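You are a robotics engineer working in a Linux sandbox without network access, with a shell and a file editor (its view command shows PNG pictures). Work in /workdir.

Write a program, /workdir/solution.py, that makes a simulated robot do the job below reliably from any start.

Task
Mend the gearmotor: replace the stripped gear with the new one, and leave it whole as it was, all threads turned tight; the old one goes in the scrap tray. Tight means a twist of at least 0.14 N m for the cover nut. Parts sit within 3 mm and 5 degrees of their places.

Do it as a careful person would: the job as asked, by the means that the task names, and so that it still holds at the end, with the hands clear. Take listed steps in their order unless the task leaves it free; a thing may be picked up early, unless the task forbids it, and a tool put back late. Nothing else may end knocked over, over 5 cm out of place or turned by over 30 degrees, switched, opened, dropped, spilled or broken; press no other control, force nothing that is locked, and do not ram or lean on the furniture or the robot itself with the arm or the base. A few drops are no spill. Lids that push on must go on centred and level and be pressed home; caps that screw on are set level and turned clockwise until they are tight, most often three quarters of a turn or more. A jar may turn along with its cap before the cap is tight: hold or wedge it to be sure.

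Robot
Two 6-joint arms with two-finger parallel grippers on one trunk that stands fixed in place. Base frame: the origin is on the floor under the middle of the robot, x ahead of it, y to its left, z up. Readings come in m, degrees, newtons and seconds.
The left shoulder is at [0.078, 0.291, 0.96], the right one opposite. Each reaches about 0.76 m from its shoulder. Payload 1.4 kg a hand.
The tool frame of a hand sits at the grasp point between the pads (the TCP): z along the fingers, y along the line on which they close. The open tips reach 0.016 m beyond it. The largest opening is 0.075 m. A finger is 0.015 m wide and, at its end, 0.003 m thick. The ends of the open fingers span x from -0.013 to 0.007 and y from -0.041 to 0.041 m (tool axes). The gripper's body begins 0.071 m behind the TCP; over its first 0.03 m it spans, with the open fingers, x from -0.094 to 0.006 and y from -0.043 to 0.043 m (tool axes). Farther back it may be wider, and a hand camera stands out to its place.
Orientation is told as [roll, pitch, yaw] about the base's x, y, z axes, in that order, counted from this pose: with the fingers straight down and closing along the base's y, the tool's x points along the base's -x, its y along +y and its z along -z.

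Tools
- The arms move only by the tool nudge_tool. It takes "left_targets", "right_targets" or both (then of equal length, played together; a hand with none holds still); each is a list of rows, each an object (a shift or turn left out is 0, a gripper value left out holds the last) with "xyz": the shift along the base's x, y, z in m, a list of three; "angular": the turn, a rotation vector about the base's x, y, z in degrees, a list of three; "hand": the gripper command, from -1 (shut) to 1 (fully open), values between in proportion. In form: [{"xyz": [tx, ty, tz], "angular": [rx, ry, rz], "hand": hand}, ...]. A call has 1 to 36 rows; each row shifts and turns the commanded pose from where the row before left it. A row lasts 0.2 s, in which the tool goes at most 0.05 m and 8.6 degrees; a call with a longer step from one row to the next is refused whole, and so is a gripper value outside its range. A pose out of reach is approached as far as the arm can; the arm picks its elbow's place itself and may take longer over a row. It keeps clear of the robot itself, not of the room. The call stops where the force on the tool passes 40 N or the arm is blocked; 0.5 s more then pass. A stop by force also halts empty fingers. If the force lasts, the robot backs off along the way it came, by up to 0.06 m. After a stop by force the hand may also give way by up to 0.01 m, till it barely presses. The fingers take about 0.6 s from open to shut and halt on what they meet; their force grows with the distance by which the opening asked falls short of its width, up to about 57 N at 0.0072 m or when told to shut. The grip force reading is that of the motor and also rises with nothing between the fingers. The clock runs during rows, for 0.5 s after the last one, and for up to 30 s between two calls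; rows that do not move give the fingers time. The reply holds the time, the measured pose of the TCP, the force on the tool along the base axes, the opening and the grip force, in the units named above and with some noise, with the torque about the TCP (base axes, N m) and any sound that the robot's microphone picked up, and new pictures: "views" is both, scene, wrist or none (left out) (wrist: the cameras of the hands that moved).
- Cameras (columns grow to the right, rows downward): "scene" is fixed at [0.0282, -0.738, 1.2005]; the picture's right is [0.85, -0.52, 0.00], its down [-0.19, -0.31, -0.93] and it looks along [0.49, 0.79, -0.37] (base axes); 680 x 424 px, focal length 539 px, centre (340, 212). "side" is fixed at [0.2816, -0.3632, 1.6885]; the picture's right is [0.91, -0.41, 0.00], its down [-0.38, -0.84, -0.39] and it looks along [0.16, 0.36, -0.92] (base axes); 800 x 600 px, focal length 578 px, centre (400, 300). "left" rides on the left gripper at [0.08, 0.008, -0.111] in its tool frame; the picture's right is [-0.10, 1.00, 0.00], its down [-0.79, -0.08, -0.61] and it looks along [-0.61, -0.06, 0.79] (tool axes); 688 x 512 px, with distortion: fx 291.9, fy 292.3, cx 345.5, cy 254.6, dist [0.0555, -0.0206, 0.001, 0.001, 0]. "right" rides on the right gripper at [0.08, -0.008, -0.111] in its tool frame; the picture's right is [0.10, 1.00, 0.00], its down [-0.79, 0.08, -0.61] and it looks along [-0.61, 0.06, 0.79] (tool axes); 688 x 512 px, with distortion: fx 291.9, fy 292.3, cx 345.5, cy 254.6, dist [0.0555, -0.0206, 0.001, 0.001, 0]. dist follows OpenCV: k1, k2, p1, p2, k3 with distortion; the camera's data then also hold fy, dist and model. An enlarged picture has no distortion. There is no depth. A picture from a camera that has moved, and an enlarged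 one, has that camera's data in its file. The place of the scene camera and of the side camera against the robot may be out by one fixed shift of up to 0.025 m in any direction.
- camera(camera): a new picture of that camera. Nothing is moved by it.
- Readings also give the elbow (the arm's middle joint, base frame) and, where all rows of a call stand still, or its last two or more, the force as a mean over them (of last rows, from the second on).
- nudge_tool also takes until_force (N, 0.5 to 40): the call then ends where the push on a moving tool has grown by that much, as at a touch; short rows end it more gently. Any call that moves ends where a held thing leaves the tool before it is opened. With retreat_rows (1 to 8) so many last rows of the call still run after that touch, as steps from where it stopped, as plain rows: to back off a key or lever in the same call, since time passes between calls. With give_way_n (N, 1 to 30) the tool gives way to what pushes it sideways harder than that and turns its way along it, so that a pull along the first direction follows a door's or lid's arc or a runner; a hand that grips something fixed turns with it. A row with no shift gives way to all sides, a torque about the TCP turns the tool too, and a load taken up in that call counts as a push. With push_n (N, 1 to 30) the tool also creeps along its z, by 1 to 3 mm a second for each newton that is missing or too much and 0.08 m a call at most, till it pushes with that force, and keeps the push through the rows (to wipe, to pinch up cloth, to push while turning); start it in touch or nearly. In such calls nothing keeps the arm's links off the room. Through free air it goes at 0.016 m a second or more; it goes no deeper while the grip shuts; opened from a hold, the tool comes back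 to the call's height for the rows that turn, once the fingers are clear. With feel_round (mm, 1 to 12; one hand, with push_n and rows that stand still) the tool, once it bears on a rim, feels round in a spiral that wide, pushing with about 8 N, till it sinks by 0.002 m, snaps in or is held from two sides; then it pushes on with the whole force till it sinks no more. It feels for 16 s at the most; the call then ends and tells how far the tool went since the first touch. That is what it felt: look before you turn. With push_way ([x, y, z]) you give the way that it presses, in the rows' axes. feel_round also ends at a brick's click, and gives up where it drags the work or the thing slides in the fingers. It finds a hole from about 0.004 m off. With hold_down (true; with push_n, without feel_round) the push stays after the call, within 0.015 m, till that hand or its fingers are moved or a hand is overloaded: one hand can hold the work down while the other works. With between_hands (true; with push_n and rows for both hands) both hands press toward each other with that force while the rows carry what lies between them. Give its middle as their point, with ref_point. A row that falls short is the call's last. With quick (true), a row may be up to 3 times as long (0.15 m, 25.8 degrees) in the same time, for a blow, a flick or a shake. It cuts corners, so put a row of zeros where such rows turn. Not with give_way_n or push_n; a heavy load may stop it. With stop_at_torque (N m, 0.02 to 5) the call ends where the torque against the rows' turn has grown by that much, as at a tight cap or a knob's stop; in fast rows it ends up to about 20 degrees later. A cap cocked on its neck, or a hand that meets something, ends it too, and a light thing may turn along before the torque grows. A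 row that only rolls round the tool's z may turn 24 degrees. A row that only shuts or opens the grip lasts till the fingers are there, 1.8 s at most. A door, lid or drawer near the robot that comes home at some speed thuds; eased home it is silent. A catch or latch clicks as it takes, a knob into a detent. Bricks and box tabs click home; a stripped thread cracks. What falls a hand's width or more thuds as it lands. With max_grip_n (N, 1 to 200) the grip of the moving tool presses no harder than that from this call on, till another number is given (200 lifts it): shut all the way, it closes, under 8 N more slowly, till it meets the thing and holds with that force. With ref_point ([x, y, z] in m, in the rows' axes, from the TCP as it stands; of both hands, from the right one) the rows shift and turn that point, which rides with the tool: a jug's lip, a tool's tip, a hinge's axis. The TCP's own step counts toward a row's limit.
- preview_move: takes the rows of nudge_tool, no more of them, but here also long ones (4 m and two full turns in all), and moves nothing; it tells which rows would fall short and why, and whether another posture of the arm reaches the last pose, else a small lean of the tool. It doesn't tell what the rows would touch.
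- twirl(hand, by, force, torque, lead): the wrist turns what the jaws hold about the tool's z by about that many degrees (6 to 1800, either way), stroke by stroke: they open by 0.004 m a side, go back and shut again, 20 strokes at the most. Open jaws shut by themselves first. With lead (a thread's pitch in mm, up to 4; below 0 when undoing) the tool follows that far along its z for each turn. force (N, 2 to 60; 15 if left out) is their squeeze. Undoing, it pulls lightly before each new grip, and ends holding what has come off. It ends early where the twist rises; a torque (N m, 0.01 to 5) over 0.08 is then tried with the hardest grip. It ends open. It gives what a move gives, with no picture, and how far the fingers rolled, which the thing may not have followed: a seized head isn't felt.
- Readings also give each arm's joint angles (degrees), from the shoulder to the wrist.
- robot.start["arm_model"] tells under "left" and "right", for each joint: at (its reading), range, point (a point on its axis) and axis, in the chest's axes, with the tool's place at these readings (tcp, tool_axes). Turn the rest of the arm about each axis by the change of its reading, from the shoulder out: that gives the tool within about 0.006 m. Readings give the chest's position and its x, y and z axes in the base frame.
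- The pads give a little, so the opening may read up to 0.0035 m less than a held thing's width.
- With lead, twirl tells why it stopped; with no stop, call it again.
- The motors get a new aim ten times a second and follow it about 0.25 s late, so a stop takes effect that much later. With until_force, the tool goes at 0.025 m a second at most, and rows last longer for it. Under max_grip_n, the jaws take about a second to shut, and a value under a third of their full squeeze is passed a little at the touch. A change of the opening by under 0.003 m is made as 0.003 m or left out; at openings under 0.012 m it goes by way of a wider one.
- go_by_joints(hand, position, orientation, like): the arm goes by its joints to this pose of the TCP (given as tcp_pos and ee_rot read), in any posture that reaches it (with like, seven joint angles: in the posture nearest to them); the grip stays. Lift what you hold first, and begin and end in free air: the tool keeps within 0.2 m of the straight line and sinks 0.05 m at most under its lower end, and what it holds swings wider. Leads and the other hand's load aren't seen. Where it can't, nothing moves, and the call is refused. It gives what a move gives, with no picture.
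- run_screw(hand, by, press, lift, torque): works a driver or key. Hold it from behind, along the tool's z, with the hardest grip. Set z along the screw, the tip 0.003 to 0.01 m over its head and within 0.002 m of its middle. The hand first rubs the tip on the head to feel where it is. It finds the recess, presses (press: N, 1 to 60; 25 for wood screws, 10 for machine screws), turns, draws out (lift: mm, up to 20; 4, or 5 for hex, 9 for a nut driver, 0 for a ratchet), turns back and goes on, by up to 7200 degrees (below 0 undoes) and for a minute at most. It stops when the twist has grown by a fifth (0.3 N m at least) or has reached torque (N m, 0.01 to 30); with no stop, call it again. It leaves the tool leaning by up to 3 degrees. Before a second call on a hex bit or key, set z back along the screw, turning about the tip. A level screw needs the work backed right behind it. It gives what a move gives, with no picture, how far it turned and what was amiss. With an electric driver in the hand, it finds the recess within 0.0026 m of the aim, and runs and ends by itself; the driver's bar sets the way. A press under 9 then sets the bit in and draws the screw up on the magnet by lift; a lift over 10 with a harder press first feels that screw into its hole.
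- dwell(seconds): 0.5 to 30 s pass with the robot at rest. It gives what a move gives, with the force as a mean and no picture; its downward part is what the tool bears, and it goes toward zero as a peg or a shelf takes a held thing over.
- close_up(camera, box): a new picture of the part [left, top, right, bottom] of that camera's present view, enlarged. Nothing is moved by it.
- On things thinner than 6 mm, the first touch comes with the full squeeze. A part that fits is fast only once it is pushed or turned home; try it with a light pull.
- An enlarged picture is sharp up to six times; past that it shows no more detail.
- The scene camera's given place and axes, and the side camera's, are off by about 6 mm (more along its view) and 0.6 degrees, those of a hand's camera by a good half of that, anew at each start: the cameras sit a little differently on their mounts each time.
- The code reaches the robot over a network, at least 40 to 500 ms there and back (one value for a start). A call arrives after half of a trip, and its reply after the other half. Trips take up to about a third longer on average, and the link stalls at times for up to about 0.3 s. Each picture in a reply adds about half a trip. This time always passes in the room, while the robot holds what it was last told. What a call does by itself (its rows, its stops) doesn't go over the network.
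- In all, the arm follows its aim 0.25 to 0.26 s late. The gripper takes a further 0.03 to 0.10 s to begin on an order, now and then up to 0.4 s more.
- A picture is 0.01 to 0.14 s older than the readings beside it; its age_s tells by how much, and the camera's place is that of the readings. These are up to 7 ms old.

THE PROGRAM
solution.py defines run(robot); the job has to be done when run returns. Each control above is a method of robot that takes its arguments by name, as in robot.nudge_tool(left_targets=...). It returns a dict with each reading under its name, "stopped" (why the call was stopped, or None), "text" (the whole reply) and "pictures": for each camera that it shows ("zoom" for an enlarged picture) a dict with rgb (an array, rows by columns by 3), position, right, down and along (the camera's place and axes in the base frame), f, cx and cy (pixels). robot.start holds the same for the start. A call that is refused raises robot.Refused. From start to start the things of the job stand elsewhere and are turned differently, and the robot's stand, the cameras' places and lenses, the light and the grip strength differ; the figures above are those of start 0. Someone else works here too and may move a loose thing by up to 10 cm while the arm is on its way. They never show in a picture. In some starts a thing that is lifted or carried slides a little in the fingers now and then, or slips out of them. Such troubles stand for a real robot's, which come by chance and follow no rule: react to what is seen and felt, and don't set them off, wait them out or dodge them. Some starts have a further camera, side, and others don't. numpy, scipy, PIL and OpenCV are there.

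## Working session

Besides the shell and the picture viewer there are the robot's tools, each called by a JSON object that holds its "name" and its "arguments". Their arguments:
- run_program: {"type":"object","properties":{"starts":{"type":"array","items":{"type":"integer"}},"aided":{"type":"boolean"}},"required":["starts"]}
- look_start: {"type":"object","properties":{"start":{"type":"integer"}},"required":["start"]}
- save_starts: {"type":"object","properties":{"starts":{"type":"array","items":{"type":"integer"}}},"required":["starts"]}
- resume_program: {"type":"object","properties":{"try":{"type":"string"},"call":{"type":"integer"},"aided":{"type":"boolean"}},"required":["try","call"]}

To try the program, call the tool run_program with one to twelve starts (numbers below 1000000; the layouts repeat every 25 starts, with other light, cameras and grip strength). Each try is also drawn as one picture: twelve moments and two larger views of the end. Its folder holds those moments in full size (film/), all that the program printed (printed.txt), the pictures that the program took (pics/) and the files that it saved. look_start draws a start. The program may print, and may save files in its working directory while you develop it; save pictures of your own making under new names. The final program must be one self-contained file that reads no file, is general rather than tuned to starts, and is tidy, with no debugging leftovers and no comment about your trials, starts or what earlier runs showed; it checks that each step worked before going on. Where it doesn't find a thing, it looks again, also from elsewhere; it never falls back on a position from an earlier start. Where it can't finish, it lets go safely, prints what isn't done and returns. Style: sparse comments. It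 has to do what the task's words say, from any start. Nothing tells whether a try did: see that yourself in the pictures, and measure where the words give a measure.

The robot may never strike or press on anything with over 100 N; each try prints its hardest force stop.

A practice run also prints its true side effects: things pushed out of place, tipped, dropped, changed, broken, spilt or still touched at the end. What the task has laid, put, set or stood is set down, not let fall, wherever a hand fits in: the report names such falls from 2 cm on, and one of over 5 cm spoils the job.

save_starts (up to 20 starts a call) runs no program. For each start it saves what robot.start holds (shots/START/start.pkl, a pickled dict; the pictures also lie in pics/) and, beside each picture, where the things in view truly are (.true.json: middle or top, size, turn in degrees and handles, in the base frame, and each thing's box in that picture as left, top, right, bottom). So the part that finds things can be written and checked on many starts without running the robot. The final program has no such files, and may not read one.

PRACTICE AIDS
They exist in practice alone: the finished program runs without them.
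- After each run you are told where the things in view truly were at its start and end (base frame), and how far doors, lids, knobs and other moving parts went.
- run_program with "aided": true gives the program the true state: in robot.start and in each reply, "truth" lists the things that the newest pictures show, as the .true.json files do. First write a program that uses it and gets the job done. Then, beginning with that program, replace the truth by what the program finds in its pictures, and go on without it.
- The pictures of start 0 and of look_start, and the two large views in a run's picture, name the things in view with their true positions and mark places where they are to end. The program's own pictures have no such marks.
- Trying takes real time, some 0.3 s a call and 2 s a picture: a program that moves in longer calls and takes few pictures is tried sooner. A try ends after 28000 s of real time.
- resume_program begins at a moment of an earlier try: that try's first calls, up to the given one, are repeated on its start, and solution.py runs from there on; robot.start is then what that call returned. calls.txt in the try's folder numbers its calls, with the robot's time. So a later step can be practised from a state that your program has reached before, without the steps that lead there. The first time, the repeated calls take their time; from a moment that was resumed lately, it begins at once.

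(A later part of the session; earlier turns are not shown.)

```bash
cd /workdir; cat dev/arm.py dev/scene.py
```

```text
from parts import *
# ---------------------------------------------------------------- the arms

TIP = np.array([-1.0, 0.0, 16.0])
FRICTION = np.array([0.145, 0.33, 0.28, 0.28, 0.27, 0.145])  # how far each joint trails its command


class Trouble(Exception):
    """A step went wrong and may be tried again."""


class Lost(Exception):
    """The job can't be finished."""


def hand_turn(heading, pitch):
    """The hand with its camera looking along the heading, and its fingers leaning that way by the pitch."""
    return rot(Z * heading) @ rot(-Y * pitch) @ DOWN


def hand_at(tips, heading, pitch):
    R = hand_turn(heading, pitch)
    return pose(tips - R @ TIP, R)


class Arm:
    """An arm with its camera. It learns, from views of the motor, how far its readings are from the truth."""

    # Joint offsets, base shift, turn of the camera on the hand, and the play in the joints.
    DOUBT = np.r_[4.0, [2.5] * 5, 30.0, 30.0, 6.0, [0.5] * 3, 0.15, 0.25, 0.25, 0.4, 0.3, 0.3]

    def __init__(self, robot, side):
        self.robot, self.side, self.chain = robot, side, Chain(robot.start, side)
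        self.note(robot.start)
        self.command = self.reading.copy()
        self.whole = View(robot.start['pictures'][side])
        self.whole.balance()
        self.camera = inv(self.reading) @ self.whole.T
        self.error, self.doubt, self.fixed_at = np.zeros(18), np.diag(self.DOUBT ** 2), self.q
        self.lead = np.zeros(6)
        self.anchored, self.held, self.hold = False, None, None

    def note(self, reply):
        R = Rotation.from_euler('xyz', reply[self.side + '_ee_rot'], degrees=True).as_matrix()
        self.reading = pose(1000 * np.array(reply[self.side + '_tcp_pos']), R @ DOWN)
        self.q = self.chain.joints(self.reading)
        self.width = 1000 * reply[self.side + '_width']
        self.force = np.array(reply[self.side + '_contact_force'])
        self.torque = np.array(reply[self.side + '_torque'])
        self.reply = reply

    def truth(self, q, error=None):
        e = self.error if error is None else error
        return shifted(self.chain.frames(q + e[:6] + e[12:])[0], e[6:9]) @ pose(R=rot(e[9:12]))

    def joints_for(self, T):
        e = self.error
        return self.chain.joints(shifted(T @ pose(R=rot(-e[9:12])), -e[6:9])) - e[:6] - e[12:]

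    def slack(self, T):
        """Roughly how many degrees the pose is clear of the arm's limits. A stretched arm can't bend its wrist fully."""
        q, limits = self.joints_for(T), self.chain.limits
        wrist = np.interp(q[2], (30, 45, 65), (77, 80, 84)) - q[3]
        return min((q - limits[:, 0]).min(), (limits[:, 1] - q).min(), q[2] - 27, 2.5 * wrist + 1)

    @property
    def tool(self):
        return self.truth(self.q)

    @property
    def tips(self):
        return apply(self.tool, TIP)

    @property
    def load(self):
        return self.tool @ self.hold

    def eye(self, view=None):
        return self.truth(self.q if view is None else view.q) @ self.camera

    def rates(self, q, frame):
        """How a twist of a seen thing, in its own frame, follows from the arm's errors."""
        def seen(e):
            return inv(self.truth(q, e)) @ frame
        back = inv(seen(self.error))
        return np.array([untwist(back @ seen(self.error + 0.01 * e)) for e in np.eye(18)]).T / 0.01

    def spread(self, view, frame):
        """The covariance of a known frame's pose in the view. The play changes as the joints travel."""
        keep = np.r_[np.ones(12), np.full(6, 0.9 * np.exp(-norm(view.q - self.fixed_at) / 60))]
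        self.doubt = self.doubt * np.outer(keep, keep) + np.diag((1 - keep ** 2) * self.DOUBT ** 2)
        self.fixed_at = view.q
        rates = self.rates(view.q, frame)
        return rates @ self.doubt @ rates.T + np.diag([0.3] * 3 + [0.1] * 3) ** 2

    def learn(self, view, frame, seen, info):
        """Correct the arm's errors, given the pose in the camera of a thing whose frame is known."""
        noise = np.linalg.inv(info) + np.diag([0.03] * 3 + [0.02] * 3) ** 2
        before = self.error.copy()
        for _ in range(3):
            rates = self.rates(view.q, frame)
            gain = self.doubt @ rates.T @ np.linalg.inv(rates @ self.doubt @ rates.T + noise)
            miss = untwist(inv(inv(self.eye(view)) @ frame) @ seen)
            self.error = before + gain @ (miss + rates @ (self.error - before))
        self.doubt, self.anchored = self.doubt - gain @ rates @ self.doubt, True

    # Moving

    def follow(self, steps, rest=1, **options):
        """One row for each step: a true pose, an opening, or both. The commands lead the joints by their friction."""
        rows, q, longest = [], self.q, 3 if options.get('quick') else 1
        for step in steps:
            T, opening = step if isinstance(step, tuple) else (step, None) if np.ndim(step) else (None, step)
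            row = {} if opening is None else {'hand': float(np.clip(opening / 37.5 - 1, -1, 1))}
            if T is None:
                rows.append(row)
                continue
            goal = np.clip(self.joints_for(T), self.chain.limits[:, 0] + 0.7, self.chain.limits[:, 1] - 0.7)
            moves = np.abs(goal - q) > 0.06
            self.lead, q = moves * np.sign(goal - q) * FRICTION, np.where(moves, goal, q)
            T = self.chain.frames(q + self.lead)[0]
            shift, turn = (T[:3, 3] - self.command[:3, 3]) / 1000, turn_of(T[:3, :3] @ self.command[:3, :3].T)
            parts = int(max(norm(shift) / 0.049, norm(turn) / 8.55) / longest) + 1
            rows += [dict(row, xyz=(shift / parts).tolist(), angular=(turn / parts).tolist()) for _ in range(parts)]
            self.command = T
        rows += [{} for _ in range(rest)]
        for first in range(0, len(rows), 36):
            self.note(self.robot.nudge_tool(**{self.side + '_targets': rows[first:first + 36]}, **options))
            short = first + 36 >= len(rows) and norm((self.command - self.reading)[:3, 3]) > 30
            if self.reply['stopped'] or short or 'as far as the arm can' in self.reply['text']:
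                print('   follow:', [l for l in self.reply['text'].split('\n') if not l.startswith('chest') and not (l.startswith(('left_', 'right_')) and len(l) < 75)], 'q', self.q, 'cmd', self.chain.joints(self.command), (self.command - self.reading)[:3, 3])  # dev
                self.command = self.reading.copy()
                raise Trouble(self.reply['stopped'] or f'the {self.side} arm fell short')
        if self.held is not None and not self.grips(self.held):
            raise Trouble(f'the {self.held.name} slipped out')

    def grips(self, part):
        return part.width - 3.5 < self.width < part.width + 2.5

    def open(self, opening):
        """Ease off and open the fingers."""
        self.held, start = None, self.tool
        self.follow([shifted(start, 0.3 * Z), (shifted(start, 0.4 * Z), opening)], rest=2)

    def trim(self, gain=0.3):
        """After a move through free air, take up what the joints lag beyond their friction."""
        command = self.chain.joints(self.command)
        excess = command - self.q - self.lead
        if norm(self.force) < 6:
            self.command = self.chain.frames(command - gain * excess)[0]

    def line(self, start, goal, speed):
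        shift, turn = goal[:3, 3] - start[:3, 3], turn_of(goal[:3, :3] @ start[:3, :3].T)
        count = int(max(norm(shift) / (0.2 * speed), norm(turn) / 6)) + 1
        return [pose(start[:3, 3] + shift * s, rot(turn * s) @ start[:3, :3]) for s in np.arange(1, count + 1) / count]

    def sweep(self, start, goal, speed):
        """A path by the joints that keeps the height between that of both ends."""
        q0, q1 = self.joints_for(start), self.joints_for(goal)
        count = int(max(norm(goal[:3, 3] - start[:3, 3]) / (0.2 * speed), np.abs(q1 - q0).max() / 7)) + 1
        steps = []
        for s in np.arange(1, count + 1) / count:
            s = 0.7 * s + 0.15 * (1 - np.cos(np.pi * s))
            steps.append(self.truth(q0 + s * (q1 - q0)))
            steps[-1][2, 3] = start[2, 3] + s * (goal[2, 3] - start[2, 3])
        return steps

    def go(self, T, speed=60.0, **options):
        self.follow(self.line(self.tool, T, speed), **options)

    def glide(self, T, height=4.0):
        """Steps onto a pose from a little over it. The hand turns about its load or its fingertips meanwhile,
        so that no joint sticks and each takes up its play on the same side every time."""
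        goal, at = self.joints_for(T), apply(T, TIP if self.held is None else apply(self.hold, self.held.bore))

        def off(turn, share):
            return pose(at + share * height * Z, rot(share * rot(Z * goal[0]) @ turn)) @ shifted(T, -at)

        def ease(turn):
            return np.abs(self.joints_for(off(turn, 1)) - goal).min() - 9 * (self.slack(off(turn, 1)) < 1)

        turn = max(np.array(list(itertools.product([1.5], (-1.6, -0.8, 0.8, 1.6), (-1.5, 1.5)))), key=ease)
        return [off(turn, share) for share in (1, 1, 0.6, 0.25, 0)]

    def miss(self, T):
        return apply(T, TIP) - self.tips

    def place(self, T, within=1.2, speed=50.0, tries=3):
        """Move through free air until the fingertips are at the pose."""
        for _ in range(tries):
            steps = self.glide(T)
            self.follow(self.line(self.tool, steps[0], speed) + steps[1:], rest=0)
            self.trim()
            if norm(self.miss(T) * [1, 1, 0.7]) < within:
                break

    # Seeing

    def look(self, centre=None, zoom=1.0):
        """A view from the hand, enlarged round a point of the room if one is given."""
        if centre is None:
            view = self.whole = View(self.robot.camera(camera=self.side)['pictures'][self.side], self.whole.gain)
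            view.balance()
        else:
            half = self.whole.size / zoom / 2
            middle = np.clip(self.whole.project(apply(inv(self.eye()), centre)), half, self.whole.size - half)
            box = [int(round(x)) for x in np.r_[middle - half, middle + half]]
            view = View(self.robot.close_up(camera=self.side, box=box)['pictures']['zoom'], self.whole.gain)
        view.q, view.width = self.q, self.width
        return view

    def in_view(self, view, but=None):
        """The hand and its load as bodies in the camera's frame."""
        bodies = [(finger_solids(view.width), inv(self.camera))]
        return bodies + ([(self.held.solids, inv(self.camera) @ self.hold)] if self.held not in (None, but) else [])

    def calibrate(self, views):
        """Find the open fingertips in enlarged views, and with them the camera's true place on the hand."""
        solids, prior, spread = finger_solids(views[0].width, True), inv(self.camera), np.diag([4.0] * 3 + [0.01] * 3) ** 2
        fits = [track([view], solids, prior, spread) for view in views]
        T, _, best = max(fits, key=lambda fit: fit[2])
        clear = [view for view, fit in zip(views, fits) if fit[2] > best - 0.08]
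        self.camera = inv(track(clear, solids, T, spread, rough=False)[0])
        return best > 0.7
from arm import *
# ---------------------------------------------------------------- the scene


def blobs(mask, least):
    _, _, stats, centres = cv2.connectedComponentsWithStats(mask.astype(np.uint8))
    return centres[1:][stats[1:, cv2.CC_STAT_AREA] >= least]


def motor_guesses(view, eye):
    """Poses of the closed motor in the camera, from its two nuts and the bush between them."""
    tint = looks(cv2.blur(view.image, (3, 3)))
    spots = blobs((tint[..., 1] < -0.17) & (np.abs(tint[..., 0] - 0.07) < 0.16), 25)
    spots = on_level(eye, view.rays(spots), BENCH + 108)
    for a, b, c in itertools.permutations(spots[:24], 3):
        scale = 2 * POST / norm(c - a)
        if 0.75 < scale < 1.3 and norm(a + (c - a) * (POST + SHAFT) / (2 * POST) - b) < 12:
            top = eye[:3, 3] + scale * ((a + c) / 2 - eye[:3, 3])
            yield inv(eye) @ pose(top - 109 * Z, rot(Z * yaw_of(c - a)))


class Scene:
    """The motor, the parts and a map of the bench."""

    CELL = 4.0

    def __init__(self):
        self.motor, self.frame = None, frame_solids()
        self.frame_points = np.vstack([solid.rim() for solid in self.frame])
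        self.nuts, self.cover, self.tray = [nut('first nut', -POST), nut('second nut', POST)], cover(), tray()
        self.old, self.new = gear('stripped gear', BROWN, 0, 18.3), gear('new gear', WHITE, 0, 18.3)
        self.gears = [gear('black gear', BLACK, 1, 19.9), gear('blue gear', BLUE, 2, 20.7),
                      gear('gold gear', BRASS, 3, 21.5, 14.0), gear('output gear', STEEL, 4, 22.3)]
        self.new.seated = self.new.square = False
        self.parts = [*self.nuts, self.cover, self.old, self.new, *self.gears, self.tray]
        x, y = np.meshgrid(np.arange(40, 900, self.CELL), np.arange(-800, 800, self.CELL), indexing='ij')
        self.cells = np.dstack([x, y, np.full(x.shape, BENCH)])
        self.mat, self.low = np.zeros(x.shape, bool), np.zeros(x.shape, bool)
        self.terrain = np.zeros((0, 3))

    @property
    def back(self):
        return self.motor[:3, 1] * np.sign(self.motor[:3, 1] @ self.motor[:3, 3])

    def where(self, part):
        return shifted(self.motor @ part.home, Z * part.rise) if part.seated else part.T

    def bodies(self, motor, eye, but=None):
        """The parts in a camera's frame, given the motor's pose in it."""
        seated = [(p.solids, motor @ shifted(p.home, Z * p.rise)) for p in self.parts if p.seated and p is not but]
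        return seated + [(p.solids, inv(eye) @ p.T) for p in self.parts if not p.seated and p.T is not None and p is not but]

    def fit_motor(self, arm, views, prior, spread):
        hand, eye = arm.in_view(views[0]), arm.eye(views[0])
        return track(views, self.frame, prior, spread, lambda T: hand + self.bodies(T, eye))

    def anchor(self, arm, views):
        """Find the motor in an arm's views without knowing where it is."""
        spread = np.diag([5.0] * 3 + [4.0, 3.0, 2.0]) ** 2
        spread = pose_spread(spread, 100 * Z)
        fits = [(*self.fit_motor(arm, [view], guess, spread), view) for view in views for guess in motor_guesses(view, arm.eye(view))]
        fits = [fit for fit in fits if fit[2] > 0.6]
        if not fits:
            return False
        T, info, met, view = max(fits, key=lambda fit: fit[2])
        if self.motor is None:
            eye = arm.eye(view)
            seen = eye @ T
            level = swing(seen[:3, 2], Z)
            centre = eye[:3, 3] + level @ (seen[:3, 3] - eye[:3, 3])
            self.motor = pose([*centre[:2], BENCH], level @ seen[:3, :3])
        arm.spread(view, self.motor)
        arm.learn(view, self.motor, T, info)
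        return True

    def fix(self, arm, views):
        """Correct the arm's errors by the motor, where enough of it shows."""
        view = views[0]
        prior, spread = inv(arm.eye(view)) @ self.motor, arm.spread(view, self.motor)
        if view.inside(view.project(apply(prior, self.frame_points))).mean() < 0.2:
            return False
        T, info, met = self.fit_motor(arm, views, prior, spread)
        jump = untwist(inv(prior) @ T)
        before = arm.truth(view.q)  # dev
        good = met > 0.6 and jump @ np.linalg.solve(spread, jump) < 100
        if good:
            arm.learn(view, self.motor, T, info - np.linalg.inv(spread) + 1e-4 * np.eye(6))
        print('   fix', arm.side, good, round(met, 2), 'maha', round(jump @ np.linalg.solve(spread, jump), 1), 'dtool', arm.truth(view.q)[:3, 3] - before[:3, 3], turn_of(arm.truth(view.q)[:3, :3] @ before[:3, :3].T))  # dev
        LOG.append(dict(side=arm.side, q=view.q, T=T, info=info - np.linalg.inv(spread), met=met, camera=arm.camera, motor=self.motor, held=arm.held and arm.held.name, force=arm.force))  # dev
        return good

    # The loose parts

    def around(self, arm, view, part=None):
        """All known bodies but one in a view's frame."""
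        eye = arm.eye(view)
        motor = inv(eye) @ self.motor
        return arm.in_view(view, part) + [(self.frame, motor)] + self.bodies(motor, eye, part)

    def sight(self, arm, views, part, guess, spread):
        """Fit a part to views near a guess. Returns how well its edges and colour bear it out (0..1), and its pose."""
        view, eye, others = views[0], arm.eye(views[0]), self.around(arm, views[0], part)
        spread = np.diag(np.array(spread, float) * [1, 1, 1, 1, 1, 1 if part is self.cover else 0.001]) ** 2
        T, _, met = track(views, part.solids, inv(eye) @ guess, spread, lambda T: others)
        outline = view.project(apply(T, part.points))
        pixels = np.linspace(np.maximum(outline.min(0), 0), np.minimum(outline.max(0), view.size - 1), 40).T
        pixels = np.dstack(np.meshgrid(*pixels)).reshape(-1, 2)
        depth, stuff = cast([(part.solids, T)], np.zeros(3), view.rays(pixels))
        shows = (stuff == part.stuff) & (depth < cast(others, np.zeros(3), view.rays(pixels))[0])
        colour = view.sample(pixels[None], view.likeness(part.stuff))[0, shows].sum() / max(shows.sum(), 30)
        print('   sight', part.name, 'met', round(met, 2), 'colour', round(colour, 2), 'd', untwist(inv(guess) @ eye @ T))  # dev
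        return met * (colour > 0.45), eye @ T

    def patches(self, arm, view, part, level=0.0):
        """Poses on a level where a view shows a patch of the part's colour and size, each with a mark up to 1."""
        pixels = np.dstack(np.meshgrid(np.arange(1.5, view.size[0], 4), np.arange(1.5, view.size[1], 4)))
        depth, stuff = (a.reshape(pixels.shape[:2]) for a in cast(self.around(arm, view, part), np.zeros(3), view.rays(pixels.reshape(-1, 2))))
        akin = [STEEL, WHITE] if part.stuff in (STEEL, WHITE) else [BRASS, BROWN] if part.stuff in (BRASS, BROWN) else [part.stuff]
        depth = np.where(np.isin(stuff, akin), 1.0, np.minimum(depth, 5000)).astype(np.float32)
        seen = apply(inv(arm.eye(view)), self.cells + Z * (level + part.middle))
        pixel = view.project(seen)
        shows = view.inside(pixel) & (view.sample(pixel / 4 - 0.4, cv2.erode(depth, np.ones((2, 2)))) > norm(seen, axis=-1) - 15)
        shows &= seen[..., 2] > 0.5 * norm(seen, axis=-1)
        like = view.sample(pixel, view.likeness(part.stuff)) * shows
        local, behind = np.abs(apply(inv(self.motor), self.cells)), (self.cells - self.motor[:3, 3]) @ self.back
        allowed = (local[..., 0] < 135) & (local[..., 1] < (35 if level else 60))
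        allowed |= (level == 0) & (self.gaps(self.mat | self.low) < min(part.radius, 50) + 16) & (norm(local, axis=-1) < 560) & (behind < 200)
        found, size = [], int(part.radius / self.CELL) + 5
        for turn in range(0, 360 if part is self.cover else 180, 10) if part.radius > 50 else (0,):
            corners = (rot(Z * turn) @ part.points.T).T[:, 1::-1] / self.CELL + size
            foot = cv2.fillConvexPoly(np.zeros((2 * size + 1,) * 2, np.float32), cv2.convexHull(np.rint(corners).astype(np.int32)), 1)
            ring = cv2.dilate(foot, np.ones((9, 9))) - cv2.dilate(foot, np.ones((3, 3)))
            inner, outer = ([cv2.filter2D(a.astype(np.float32), -1, k / k.sum()) for a in (like, shows)] for k in (foot, ring))
            mark = allowed * (inner[0] / (0.75 * inner[1] + 0.25) - outer[0] / (outer[1] + 0.1))
            peaks = np.argwhere((mark > 0.25) & (mark == cv2.dilate(mark, np.ones((size, size)))))
            found += [(mark[i, j], pose(self.cells[i, j] + Z * level, rot(Z * turn))) for i, j in peaks]
        return sorted(found, key=lambda patch: -patch[0])

    # The bench

    def chart(self, view, eye):
        """Mark the cells of the bench that show bare in a view."""
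        seen = apply(inv(eye), self.cells)
        pixel = view.project(seen)
        bare = cv2.erode(cv2.morphologyEx(view.mat().astype(np.uint8), cv2.MORPH_CLOSE, np.ones((3, 3))), np.ones((3, 3)))
        self.mat |= (view.sample(pixel, bare.astype(np.float32)) > 0.5) & view.inside(pixel) & (seen[..., 2] > 0.5 * norm(seen, axis=-1))

    def still_bare(self, arm, view, cells):
        """Whether nothing has come to lie on these cells; what has is taken off the chart."""
        seen = apply(inv(arm.eye(view)), self.cells[cells])
        pixel = view.project(seen)
        shows = view.inside(pixel, 4) & (cast(self.around(arm, view), np.zeros(3), unit(seen))[0] > norm(seen, axis=1))
        covered = shows & (view.sample(pixel[None], view.mat().astype(np.float32))[0] < 0.5)
        print('   bare', shows.mean().round(2), covered.sum(), 'of', len(covered))  # dev
        if covered.sum() < max(8, 0.08 * shows.sum()):
            return True
        self.mat[cells] &= ~covered
        return False

    def footprint(self, part, T, margin=0.0):
        cells = np.rint((apply(T, part.points)[:, 1::-1] - self.cells[0, 0, 1::-1]) / self.CELL).astype(np.int32)
        return self.gaps(cv2.fillConvexPoly(np.zeros(self.mat.shape, np.uint8), cv2.convexHull(cells), 1) > 0) <= margin

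    def gaps(self, free):
        return self.CELL * cv2.distanceTransform((~free).astype(np.uint8), cv2.DIST_L2, 5)

    def raise_terrain(self):
        """What isn't bare bench or a known thing counts as a heap that gets higher toward its middle."""
        local = apply(inv(self.motor), self.cells)
        behind = (self.cells - self.motor[:3, 3]) @ self.back
        known = (np.abs(local[..., 0]) < 136) & (np.abs(behind) < 50) | self.low
        hull = cv2.fillConvexPoly(np.zeros(self.mat.shape, np.uint8), cv2.convexHull(cv2.findNonZero(self.mat.astype(np.uint8))), 1)
        free = self.mat | known | (cv2.erode(hull, np.ones((5, 5))) == 0) & (behind < 0)
        gap = self.gaps(free)
        count, label = cv2.connectedComponents((~free).astype(np.uint8))
        deep = np.array([gap[label == k].max(initial=0) for k in range(count)])[label] > 45
        height = np.where(deep, np.minimum(1.5 * gap + 5, 280), np.minimum(gap + 2, 22))
        keep = ~free & (gap < 200) & ((gap < 40) | (np.indices(gap.shape) % 2 == 0).all(0))
        stand = [[x, y, BENCH + 95] for x in (130, 165) for y in range(-450, 451, 10)]
        self.terrain = np.vstack([(self.cells + height[..., None] * Z)[keep], stand])

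    def obstacles(self, near, but=()):
        things = [apply(self.where(p), p.points) for p in self.parts if p not in but and self.where(p) is not None]
        points = np.vstack([self.terrain, apply(self.motor, self.frame_points), *things])
        return points[norm(points[:, :2] - near[:2], axis=1) < 200]


LOG = []  # dev
```

```bash
cd /workdir; cat dev/hands.py
```

```text
from scene import *
# ---------------------------------------------------------------- handling

CRUISE = BENCH + 128
LOOKOUTS = ((-38, 330), (-15, 400, 215), (15, 330), (50, 270), (25, 250))


def turned(T, heading):
    """The pose of a round part, spun about its own axis to a heading."""
    return pose(T[:3, 3], swing(Z, T[:3, 2]) @ rot(Z * heading))


class Hands:
    """Moving the arms about, and finding, taking and setting down parts. A hold is a part's pose in the hand."""

    def __init__(self, robot):
        self.robot, self.scene = robot, Scene()
        self.arms, self.busy = [Arm(robot, 'left'), Arm(robot, 'right')], None

    def st(self, arm, tag):  # dev
        P = apply(inv(self.scene.motor), arm.tips if arm.held is None else arm.load[:3, 3]) if self.scene.motor is not None else ''  # dev
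        print(f'{arm.reply["time"]:7.1f}', arm.side[0], tag, P, 'w', round(arm.width, 1), 'F', arm.force, 'T', arm.torque, arm.reply.get('sound') or '')  # dev

    @property
    def ready(self):
        return [arm for arm in self.arms if arm.anchored]

    def lookout(self, arm, azimuth, reach=290.0, height=245.0, pitch=8.0):
        azimuth *= np.sign(arm.chain.base[1])
        return hand_at(arm.chain.base * [1, 1, 0] + rot(Z * azimuth) @ [reach, 0, BENCH + height], azimuth, pitch)

    def aloft(self, arm, T):
        """The pose, raised till the fingers and their load pass over the motor."""
        lowest = apply(T, TIP)[2] if arm.held is None else (T @ arm.hold)[2, 3]
        return shifted(T, Z * max(0.0, CRUISE - lowest))

    def use(self, arm):
        """Only one arm is at work; the other one waits at its last lookout."""
        if self.busy not in (None, arm):
            self.travel(self.busy, self.lookout(self.busy, *LOOKOUTS[-1]), 200, exact=False)
        self.busy = arm

    def travel(self, arm, T, speed=150.0, opening=None, exact=True):
        """Go up, over and down to a pose."""
        start, (T, *last) = arm.tool, arm.glide(T) if exact else [T]
        if norm((T - start)[:2, 3]) < 8 and norm(turn_of(T[:3, :3] @ start[:3, :3].T)) < 8:
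            steps = arm.line(start, T, speed / 2)
        else:
            up, over = self.aloft(arm, start), self.aloft(arm, T)
            steps = arm.line(start, up, speed / 2) + [up] * int(up[2, 3] > start[2, 3] + 5) + arm.sweep(up, over, speed)
            if over[2, 3] > T[2, 3] + 1:
                steps += [over] + arm.line(over, T, speed / 2)
        if opening is not None:
            steps[len(steps) // 2] = (steps[len(steps) // 2], opening)
        arm.follow(steps + last, rest=int(not exact))
        arm.trim()

    # Choosing how to hold

    def holds(self, part):
        return [inv(hand_at(Z * (part.height + 5 * np.sin(np.radians(pitch))), heading, pitch))
                for pitch in (0, 10, 20, 30, 40) for heading in ((0, 180) if part is self.scene.cover else (0,))]

    def way(self, arm, part, T, hold):
        """The best turn for a part at T in this hold, with a mark that is negative if it won't do."""
        scene, facing = self.scene, yaw_of(self.scene.back)
        points, best = None, (-9.0, T)
        for G in [T] if part is scene.cover else [turned(T, facing + turn) for turn in range(-165, 181, 15)]:
            H = G @ inv(hold)
            high = shifted(H, Z * max(0.0, CRUISE - T[2, 3]))
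            slack = min(arm.slack(H), arm.slack(high) + 5)
            if slack < 1:
                continue
            points = scene.obstacles(T[:3, 3], [part]) if points is None else points
            clear = min(hand_clearance(H, part.width + 11, points), hand_clearance(high, part.width + 11, points) - 5)
            eye = (shifted(H, 15 * Z) @ arm.camera)[:3, 3]
            sights = apply(T, part.points[::4]) - eye
            hidden = np.mean(cast([(scene.frame, scene.motor)], eye, unit(sights))[0] < norm(sights, axis=1) - 3)
            askance = abs(wrap(yaw_of(-H[:3, 0]) - facing)) / 300 + angle_between(H[:3, 2], -Z) / 200
            mark = min(slack / 16, 1) + min(clear / 8, 1) - askance - hidden / 2
            best = max(best, (mark if clear > 1 else min(mark, 0) + clear - 1.5, G), key=lambda way: way[0])
        return best

    def stroke(self, arm, nut, hold):
        """The longest range of headings through which a nut can be turned on its stud."""
        T = self.scene.motor @ nut.home
        points, runs = self.scene.obstacles(T[:3, 3], self.scene.nuts + [self.scene.cover]), [[0]]
        headings = yaw_of(T[:3, 3] - arm.chain.base) + np.arange(-140, 141, 5)
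        poses = [turned(T, heading) @ inv(hold) for heading in headings]
        good = [arm.slack(H) > 5 and arm.slack(shifted(H, 25 * Z)) > 0 and hand_clearance(H, 30, points) > 5 for H in poses]
        runs += [[heading for _, heading in run] for fine, run in itertools.groupby(zip(good, headings), lambda pair: pair[0]) if fine]
        run = max(runs, key=len)
        return run[0], run[-1]

    def mark(self, arm, part, T, hold):
        if part in self.scene.nuts and T[2, 3] > BENCH + POST_TOP:
            low, high = self.stroke(arm, part, hold)
            return (high - low - 30 - 1.5 * angle_between(hold[2, :3], -Z)) / 100
        return self.way(arm, part, T, hold)[0]

    def choose(self, part, places):
        """The mark, arm and hold that serve best at all the places."""
        options = [(min(self.mark(arm, part, T, hold) for T in places), arm, hold) for arm in self.ready for hold in self.holds(part)]
        print('   choose', part.name, ' '.join(f'{a.side[0]}{angle_between(h[2, :3], -Z):.0f}:{m:.2f}' for m, a, h in options if m > -0.3))  # dev
        return max(options, key=lambda option: option[0] + 0.15 * (option[1] is self.busy and option[0] > 0))

    def spot(self, part, holds, near):
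        """A free place on the bench that each (arm, hold) can serve."""
        scene = self.scene
        taken = ~scene.mat
        for other in scene.parts:
            for T in (other.berth, None if other.seated else other.T):
                if T is not None and other is not part:
                    taken = taken | scene.footprint(other, T)
        room = scene.gaps(taken)
        long = part is scene.cover
        cells = scene.cells[::3, ::3][room[::3, ::3] > (14 if long else part.radius) + 20]
        cost = norm(cells[:, :2] - near[:2], axis=1) + 2 * np.maximum(0, (cells - scene.motor[:3, 3]) @ scene.back)
        best = (np.inf, None)
        for k in np.argsort(cost)[:1500]:
            for turn in (0, -30, 30, -60, 60, 90) if long else (0,):
                T = pose(cells[k], rot(Z * turn) @ scene.motor[:3, :3])
                price = cost[k] + abs(turn)
                if price > best[0]:
                    continue
                under = np.rint((apply(T, part.points)[:, :2] - scene.cells[0, 0, :2]) / scene.CELL).astype(int)
                if room[tuple(np.clip(under, 0, np.array(room.shape) - 1).T)].min() > 16:
                    mark = min(self.way(arm, part, T, hold)[0] for arm, hold in holds)
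                    if mark > 0:
                        best = min(best, (price + 250 * (2 - mark), T), key=lambda spot: spot[0])
            if cost[k] + 40 > best[0]:
                break
        if best[1] is None:
            raise Trouble(f'there is no free place for the {part.name}')
        return best[1]

    # Looking

    def close_view(self, arm, part, T):
        middle = apply(T, Z * part.middle)
        return arm.look(middle, np.clip(norm(middle - arm.eye()[:3, 3]) / np.clip(6 * part.radius - 15, 55, 115), 1.3, 4))

    def look(self, arm, part, T, tag=''):
        """A close and a whole view of a part's place. They also correct the arm by the motor."""
        views = [arm.look(), self.close_view(arm, part, T)]
        self.scene.fix(arm, views)
        self.shot(arm, tag + ' ' + part.name, views)  # dev
        return views if part.radius > 50 else views[::-1]

    def shot(self, arm, tag, views):  # dev
        print('   shot', len(SHOTS), tag)  # dev
        SHOTS.append(dict(tag=tag, views=views, eye=arm.eye(), camera=arm.camera, motor=self.scene.motor, held=arm.held and arm.held.name, hold=arm.hold, tool=arm.tool, side=arm.side,  # dev
                          parts={p.name: (p.seated, self.scene.where(p)) for p in self.scene.parts}))  # dev

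    def check_place(self, arm, part, spread):
        """See that a part is where it is thought to be, and correct that."""
        scene = self.scene
        mark, T = scene.sight(arm, self.look(arm, part, scene.where(part), 'over'), part, scene.where(part), spread)
        if mark < 0.42:
            part.decoys.append(scene.where(part)[:3, 3])
            raise Trouble(f'the {part.name} is not where it was')
        part.T = T

    def check_hold(self, arm):
        """See how the part lies in the fingers."""
        part = arm.held
        mark, T = self.scene.sight(arm, self.look(arm, part, arm.load, 'held'), part, arm.load, (2, 2, 1, 1, 1, 2))
        if mark > 0.42:
            arm.hold = inv(arm.tool) @ T

    def spy(self, arm, view, part, present=False):
        """The mark and pose of the best likeness of a loose part in a view. A present view can be enlarged."""
        scene = self.scene
        patches = scene.patches(arm, view, part)[:3]
        if part is not scene.tray:
            patches += scene.patches(arm, view, part, DECK)[:1] if present else []
            patches = [(mark, T) for mark, T in patches if sum(norm(T[:3, 3] - decoy) < 12 for decoy in part.decoys) < 2]
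            patches = [scene.sight(arm, [self.close_view(arm, part, T), view] if present and part.radius < 50 else [view],
                                   part, T, (4, 4, 3, 5, 5, 5)) for _, T in patches]
        return max(patches, key=lambda patch: patch[0], default=(0.0, None))

    def vantage(self, point):
        """An arm and a pose from which its camera looks down on a point as steeply as it can, or None."""
        options = []
        for arm, turn, lean in itertools.product(self.ready, (0, -40, 40, -75, 75), (8, 25)):
            out = rot(Z * yaw_of(point - arm.chain.base))
            R = out @ rot(-Y * lean) @ hand_turn(turn, 0)
            for short in range(-60, 240, 30):
                eye = np.r_[point[:2], BENCH + 300] - out @ (X * short + rot(Z * turn) @ X * 50)
                T = pose(eye - R @ arm.camera[:3, 3], R)
                if arm.slack(T) > 2 and hand_clearance(T, 75, self.scene.obstacles(T[:3, 3])) > 20:
                    options.append((abs(short + 50 * np.cos(np.radians(turn))) + abs(turn) / 4 + 50 * (arm is not self.busy), arm, T))
        return min(options, key=lambda option: option[0])[1:] if options else None

    def inspect(self, point):
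        """Look down on a point, and bring the chart up to date. Returns the arm and its view, or None."""
        vantage = self.vantage(point)
        if vantage is None:
            return None
        arm, T = vantage
        self.use(arm)
        self.travel(arm, T, 200, exact=False)
        view = arm.look()
        self.scene.fix(arm, [view])
        self.scene.chart(view, arm.eye(view))
        self.scene.raise_terrain()
        self.shot(arm, 'search new gear', [view, view])  # dev
        return arm, view

    def find(self, part):
        """Search for a part, from where it was last seen outward."""
        scene = self.scene
        last = scene.motor[:3, 3] + 70 * scene.back if part.last is None else part.last[:3, 3]
        points = [apply(scene.motor, X * u) + behind * scene.back for u in range(-260, 521, 130) for behind in (70, -110, -240)]
        for point in [last] + sorted(points, key=lambda point: norm(point - last)):
            seen = self.inspect(point)
            if seen is None:
                continue
            mark, T = self.spy(*seen, part, True)
            if part.home is not None and part.last is not None and norm((part.last - scene.motor @ part.home)[:2, 3]) < 12:
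                part.rise = THREAD_START * (part in scene.nuts)
                home = shifted(scene.motor @ part.home, Z * part.rise)
                if scene.sight(seen[0], [self.close_view(seen[0], part, home), seen[1]], part, home, (0.5,) * 6)[0] > max(mark, 0.55):
                    part.seated = True
                    return
            if mark > 0.55:
                self.locate(part, T)
                return
        raise Lost(f'the {part.name} is nowhere to be seen')

    def locate(self, part, T):
        part.square = part is not self.scene.new and angle_between(T[:3, 2], Z) < 6 and T[2, 3] < BENCH + 4
        part.T = pose([*T[:2, 3], BENCH], rot(Z * yaw_of(T[:3, 0]))) if part.square else T
        self.scene.low |= self.scene.footprint(part, T, 8)
        self.scene.raise_terrain()
        print('   found', part.name, apply(inv(self.scene.motor), T[:3, 3]), 'tilt', round(angle_between(T[:3, 2], Z), 1))  # dev

    def survey(self):
        """Find the motor, the new gear and the tray, calibrate the arms and chart the bench."""
        scene, views = self.scene, {arm: [] for arm in self.arms}
        for arm in self.arms:
            arm.go(shifted(arm.tool, Z * max(0.0, BENCH + 220 - arm.tips[2])), 100)
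            self.travel(arm, self.lookout(arm, *LOOKOUTS[-1]), 200, 75, exact=False)
        for arm in self.arms:
            close = []
            for lookout in LOOKOUTS:
                self.travel(arm, self.lookout(arm, *lookout), 220, exact=False)
                views[arm].append(arm.look())
                close.append(arm.look(apply(arm.tool, 8 * Z), 2.6))
            arm.calibrate(close)
            scene.anchor(arm, views[arm])
            print('   anchor', arm.side, arm.anchored, arm.camera[:3, 3])  # dev
        for arm, turn in itertools.product(self.arms, (0, -20, 20)):
            if not arm.anchored and (scene.motor is None or norm((scene.motor[:3, 3] - arm.chain.base)[:2]) < 720):
                azimuth = -30 if scene.motor is None else yaw_of(scene.motor[:3, 3] - arm.chain.base) * np.sign(arm.chain.base[1])
                self.use(arm)
                self.travel(arm, self.lookout(arm, max(azimuth + turn, -50), 390, 225, 25), 200, exact=False)
                views[arm].append(arm.look())
                scene.anchor(arm, views[arm][-1:])
                print('   anchor', arm.side, arm.anchored)  # dev
        if scene.motor is None:
            raise Lost('the gearmotor is nowhere to be seen')
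        seen = [(arm, view) for arm in self.ready for view in views[arm]]
        for arm, view in seen:
            scene.fix(arm, [view])
        for arm, view in seen:
            scene.chart(view, arm.eye(view))
        scene.raise_terrain()
        print('motor', scene.motor[:3, 3], yaw_of(scene.motor[:3, 0]))  # dev
        seen += filter(None, [self.inspect(apply(scene.motor, X * u) + 70 * scene.back) for u in (-60, 60)])
        for part in (scene.tray, scene.new):
            mark, T = max((self.spy(arm, view, part) for arm, view in seen), key=lambda patch: patch[0])
            if mark > 0.55:
                self.locate(part, T)
            else:
                self.find(part)

    # Taking and setting down

    def take(self, arm, part, hold):
        scene = self.scene
        G = self.way(arm, part, scene.where(part), hold)[1]
        self.use(arm)
        self.travel(arm, self.aloft(arm, shifted(G @ inv(hold), 25 * Z)), opening=part.width + 11, exact=False)

        def grasp(height):
            T = scene.where(part)
            return shifted(T if part is scene.cover else turned(T, yaw_of(G[:3, 0])), Z * height) @ inv(hold)

        if part.seated:
            scene.fix(arm, [arm.look()])
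            arm.place(grasp(20), 9, 80)
            self.look(arm, part, scene.where(part), 'over')
        else:
            self.check_place(arm, part, (5, 5, 2, 1, 1, 4))
            arm.place(grasp(20), 9, 80)
            self.check_place(arm, part, (3, 3, 1.5, 1, 1, 2))
        arm.place(grasp(0))
        self.st(arm, 'at ' + part.name)  # dev
        arm.follow([0.0])
        self.st(arm, 'gripped')  # dev
        self.lift(arm, part, grasp(0) @ hold)

    def lift(self, arm, part, T):
        """Raise the gripped part from its pose, straight up while it is on a pin."""
        if not arm.grips(part):
            raise Trouble(f'the fingers missed the {part.name}')
        arm.held, arm.hold = part, inv(arm.tool) @ T
        guided, part.seated, part.T, part.rise, part.decoys = part.seated, False, None, 0.0, []
        start = arm.tool
        if guided:
            arm.go(shifted(start, Z * (part.entry + 5)), 25)
            self.st(arm, 'drawn')  # dev
        arm.go(self.aloft(arm, shifted(start, 30 * Z)), 60)

    def hover(self, arm, T):
        """Carry the load to over a pose, and look."""
        self.travel(arm, self.aloft(arm, self.way(arm, arm.held, T, arm.hold)[1] @ inv(arm.hold)), exact=False)
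        view = arm.look()
        self.scene.fix(arm, [view])
        self.shot(arm, 'hover ' + arm.held.name, [view, view])  # dev
        return view

    def set_down(self, arm, T):
        """Lower the load till what lies under it takes it over."""
        part = arm.held
        G = self.way(arm, part, T, arm.hold)[1]
        self.travel(arm, shifted(G, 8 * Z) @ inv(arm.hold))
        for depth in (5, 9, 13, 17):
            arm.go(shifted(G, -depth * Z) @ inv(arm.hold), 20)
            self.st(arm, f'down {depth}')  # dev
            if arm.load[2, 3] > G[2, 3] - depth + 2:
                break
        part.T, part.square = pose([*arm.load[:2, 3], G[2, 3]], G[:3, :3]), True
        arm.open(part.width + 11)
        arm.go(shifted(arm.tool, 30 * Z))

    def put_aside(self, arm, holds, near):
        """Set the load on a free place."""
        part, scene = arm.held, self.scene
        for _ in range(4):
            T, part.berth = self.spot(part, holds, near) if part.berth is None else part.berth, None
            if scene.still_bare(arm, self.hover(arm, T), scene.footprint(part, T, 8)):
                break
        self.set_down(arm, T)


SHOTS = []  # dev
```

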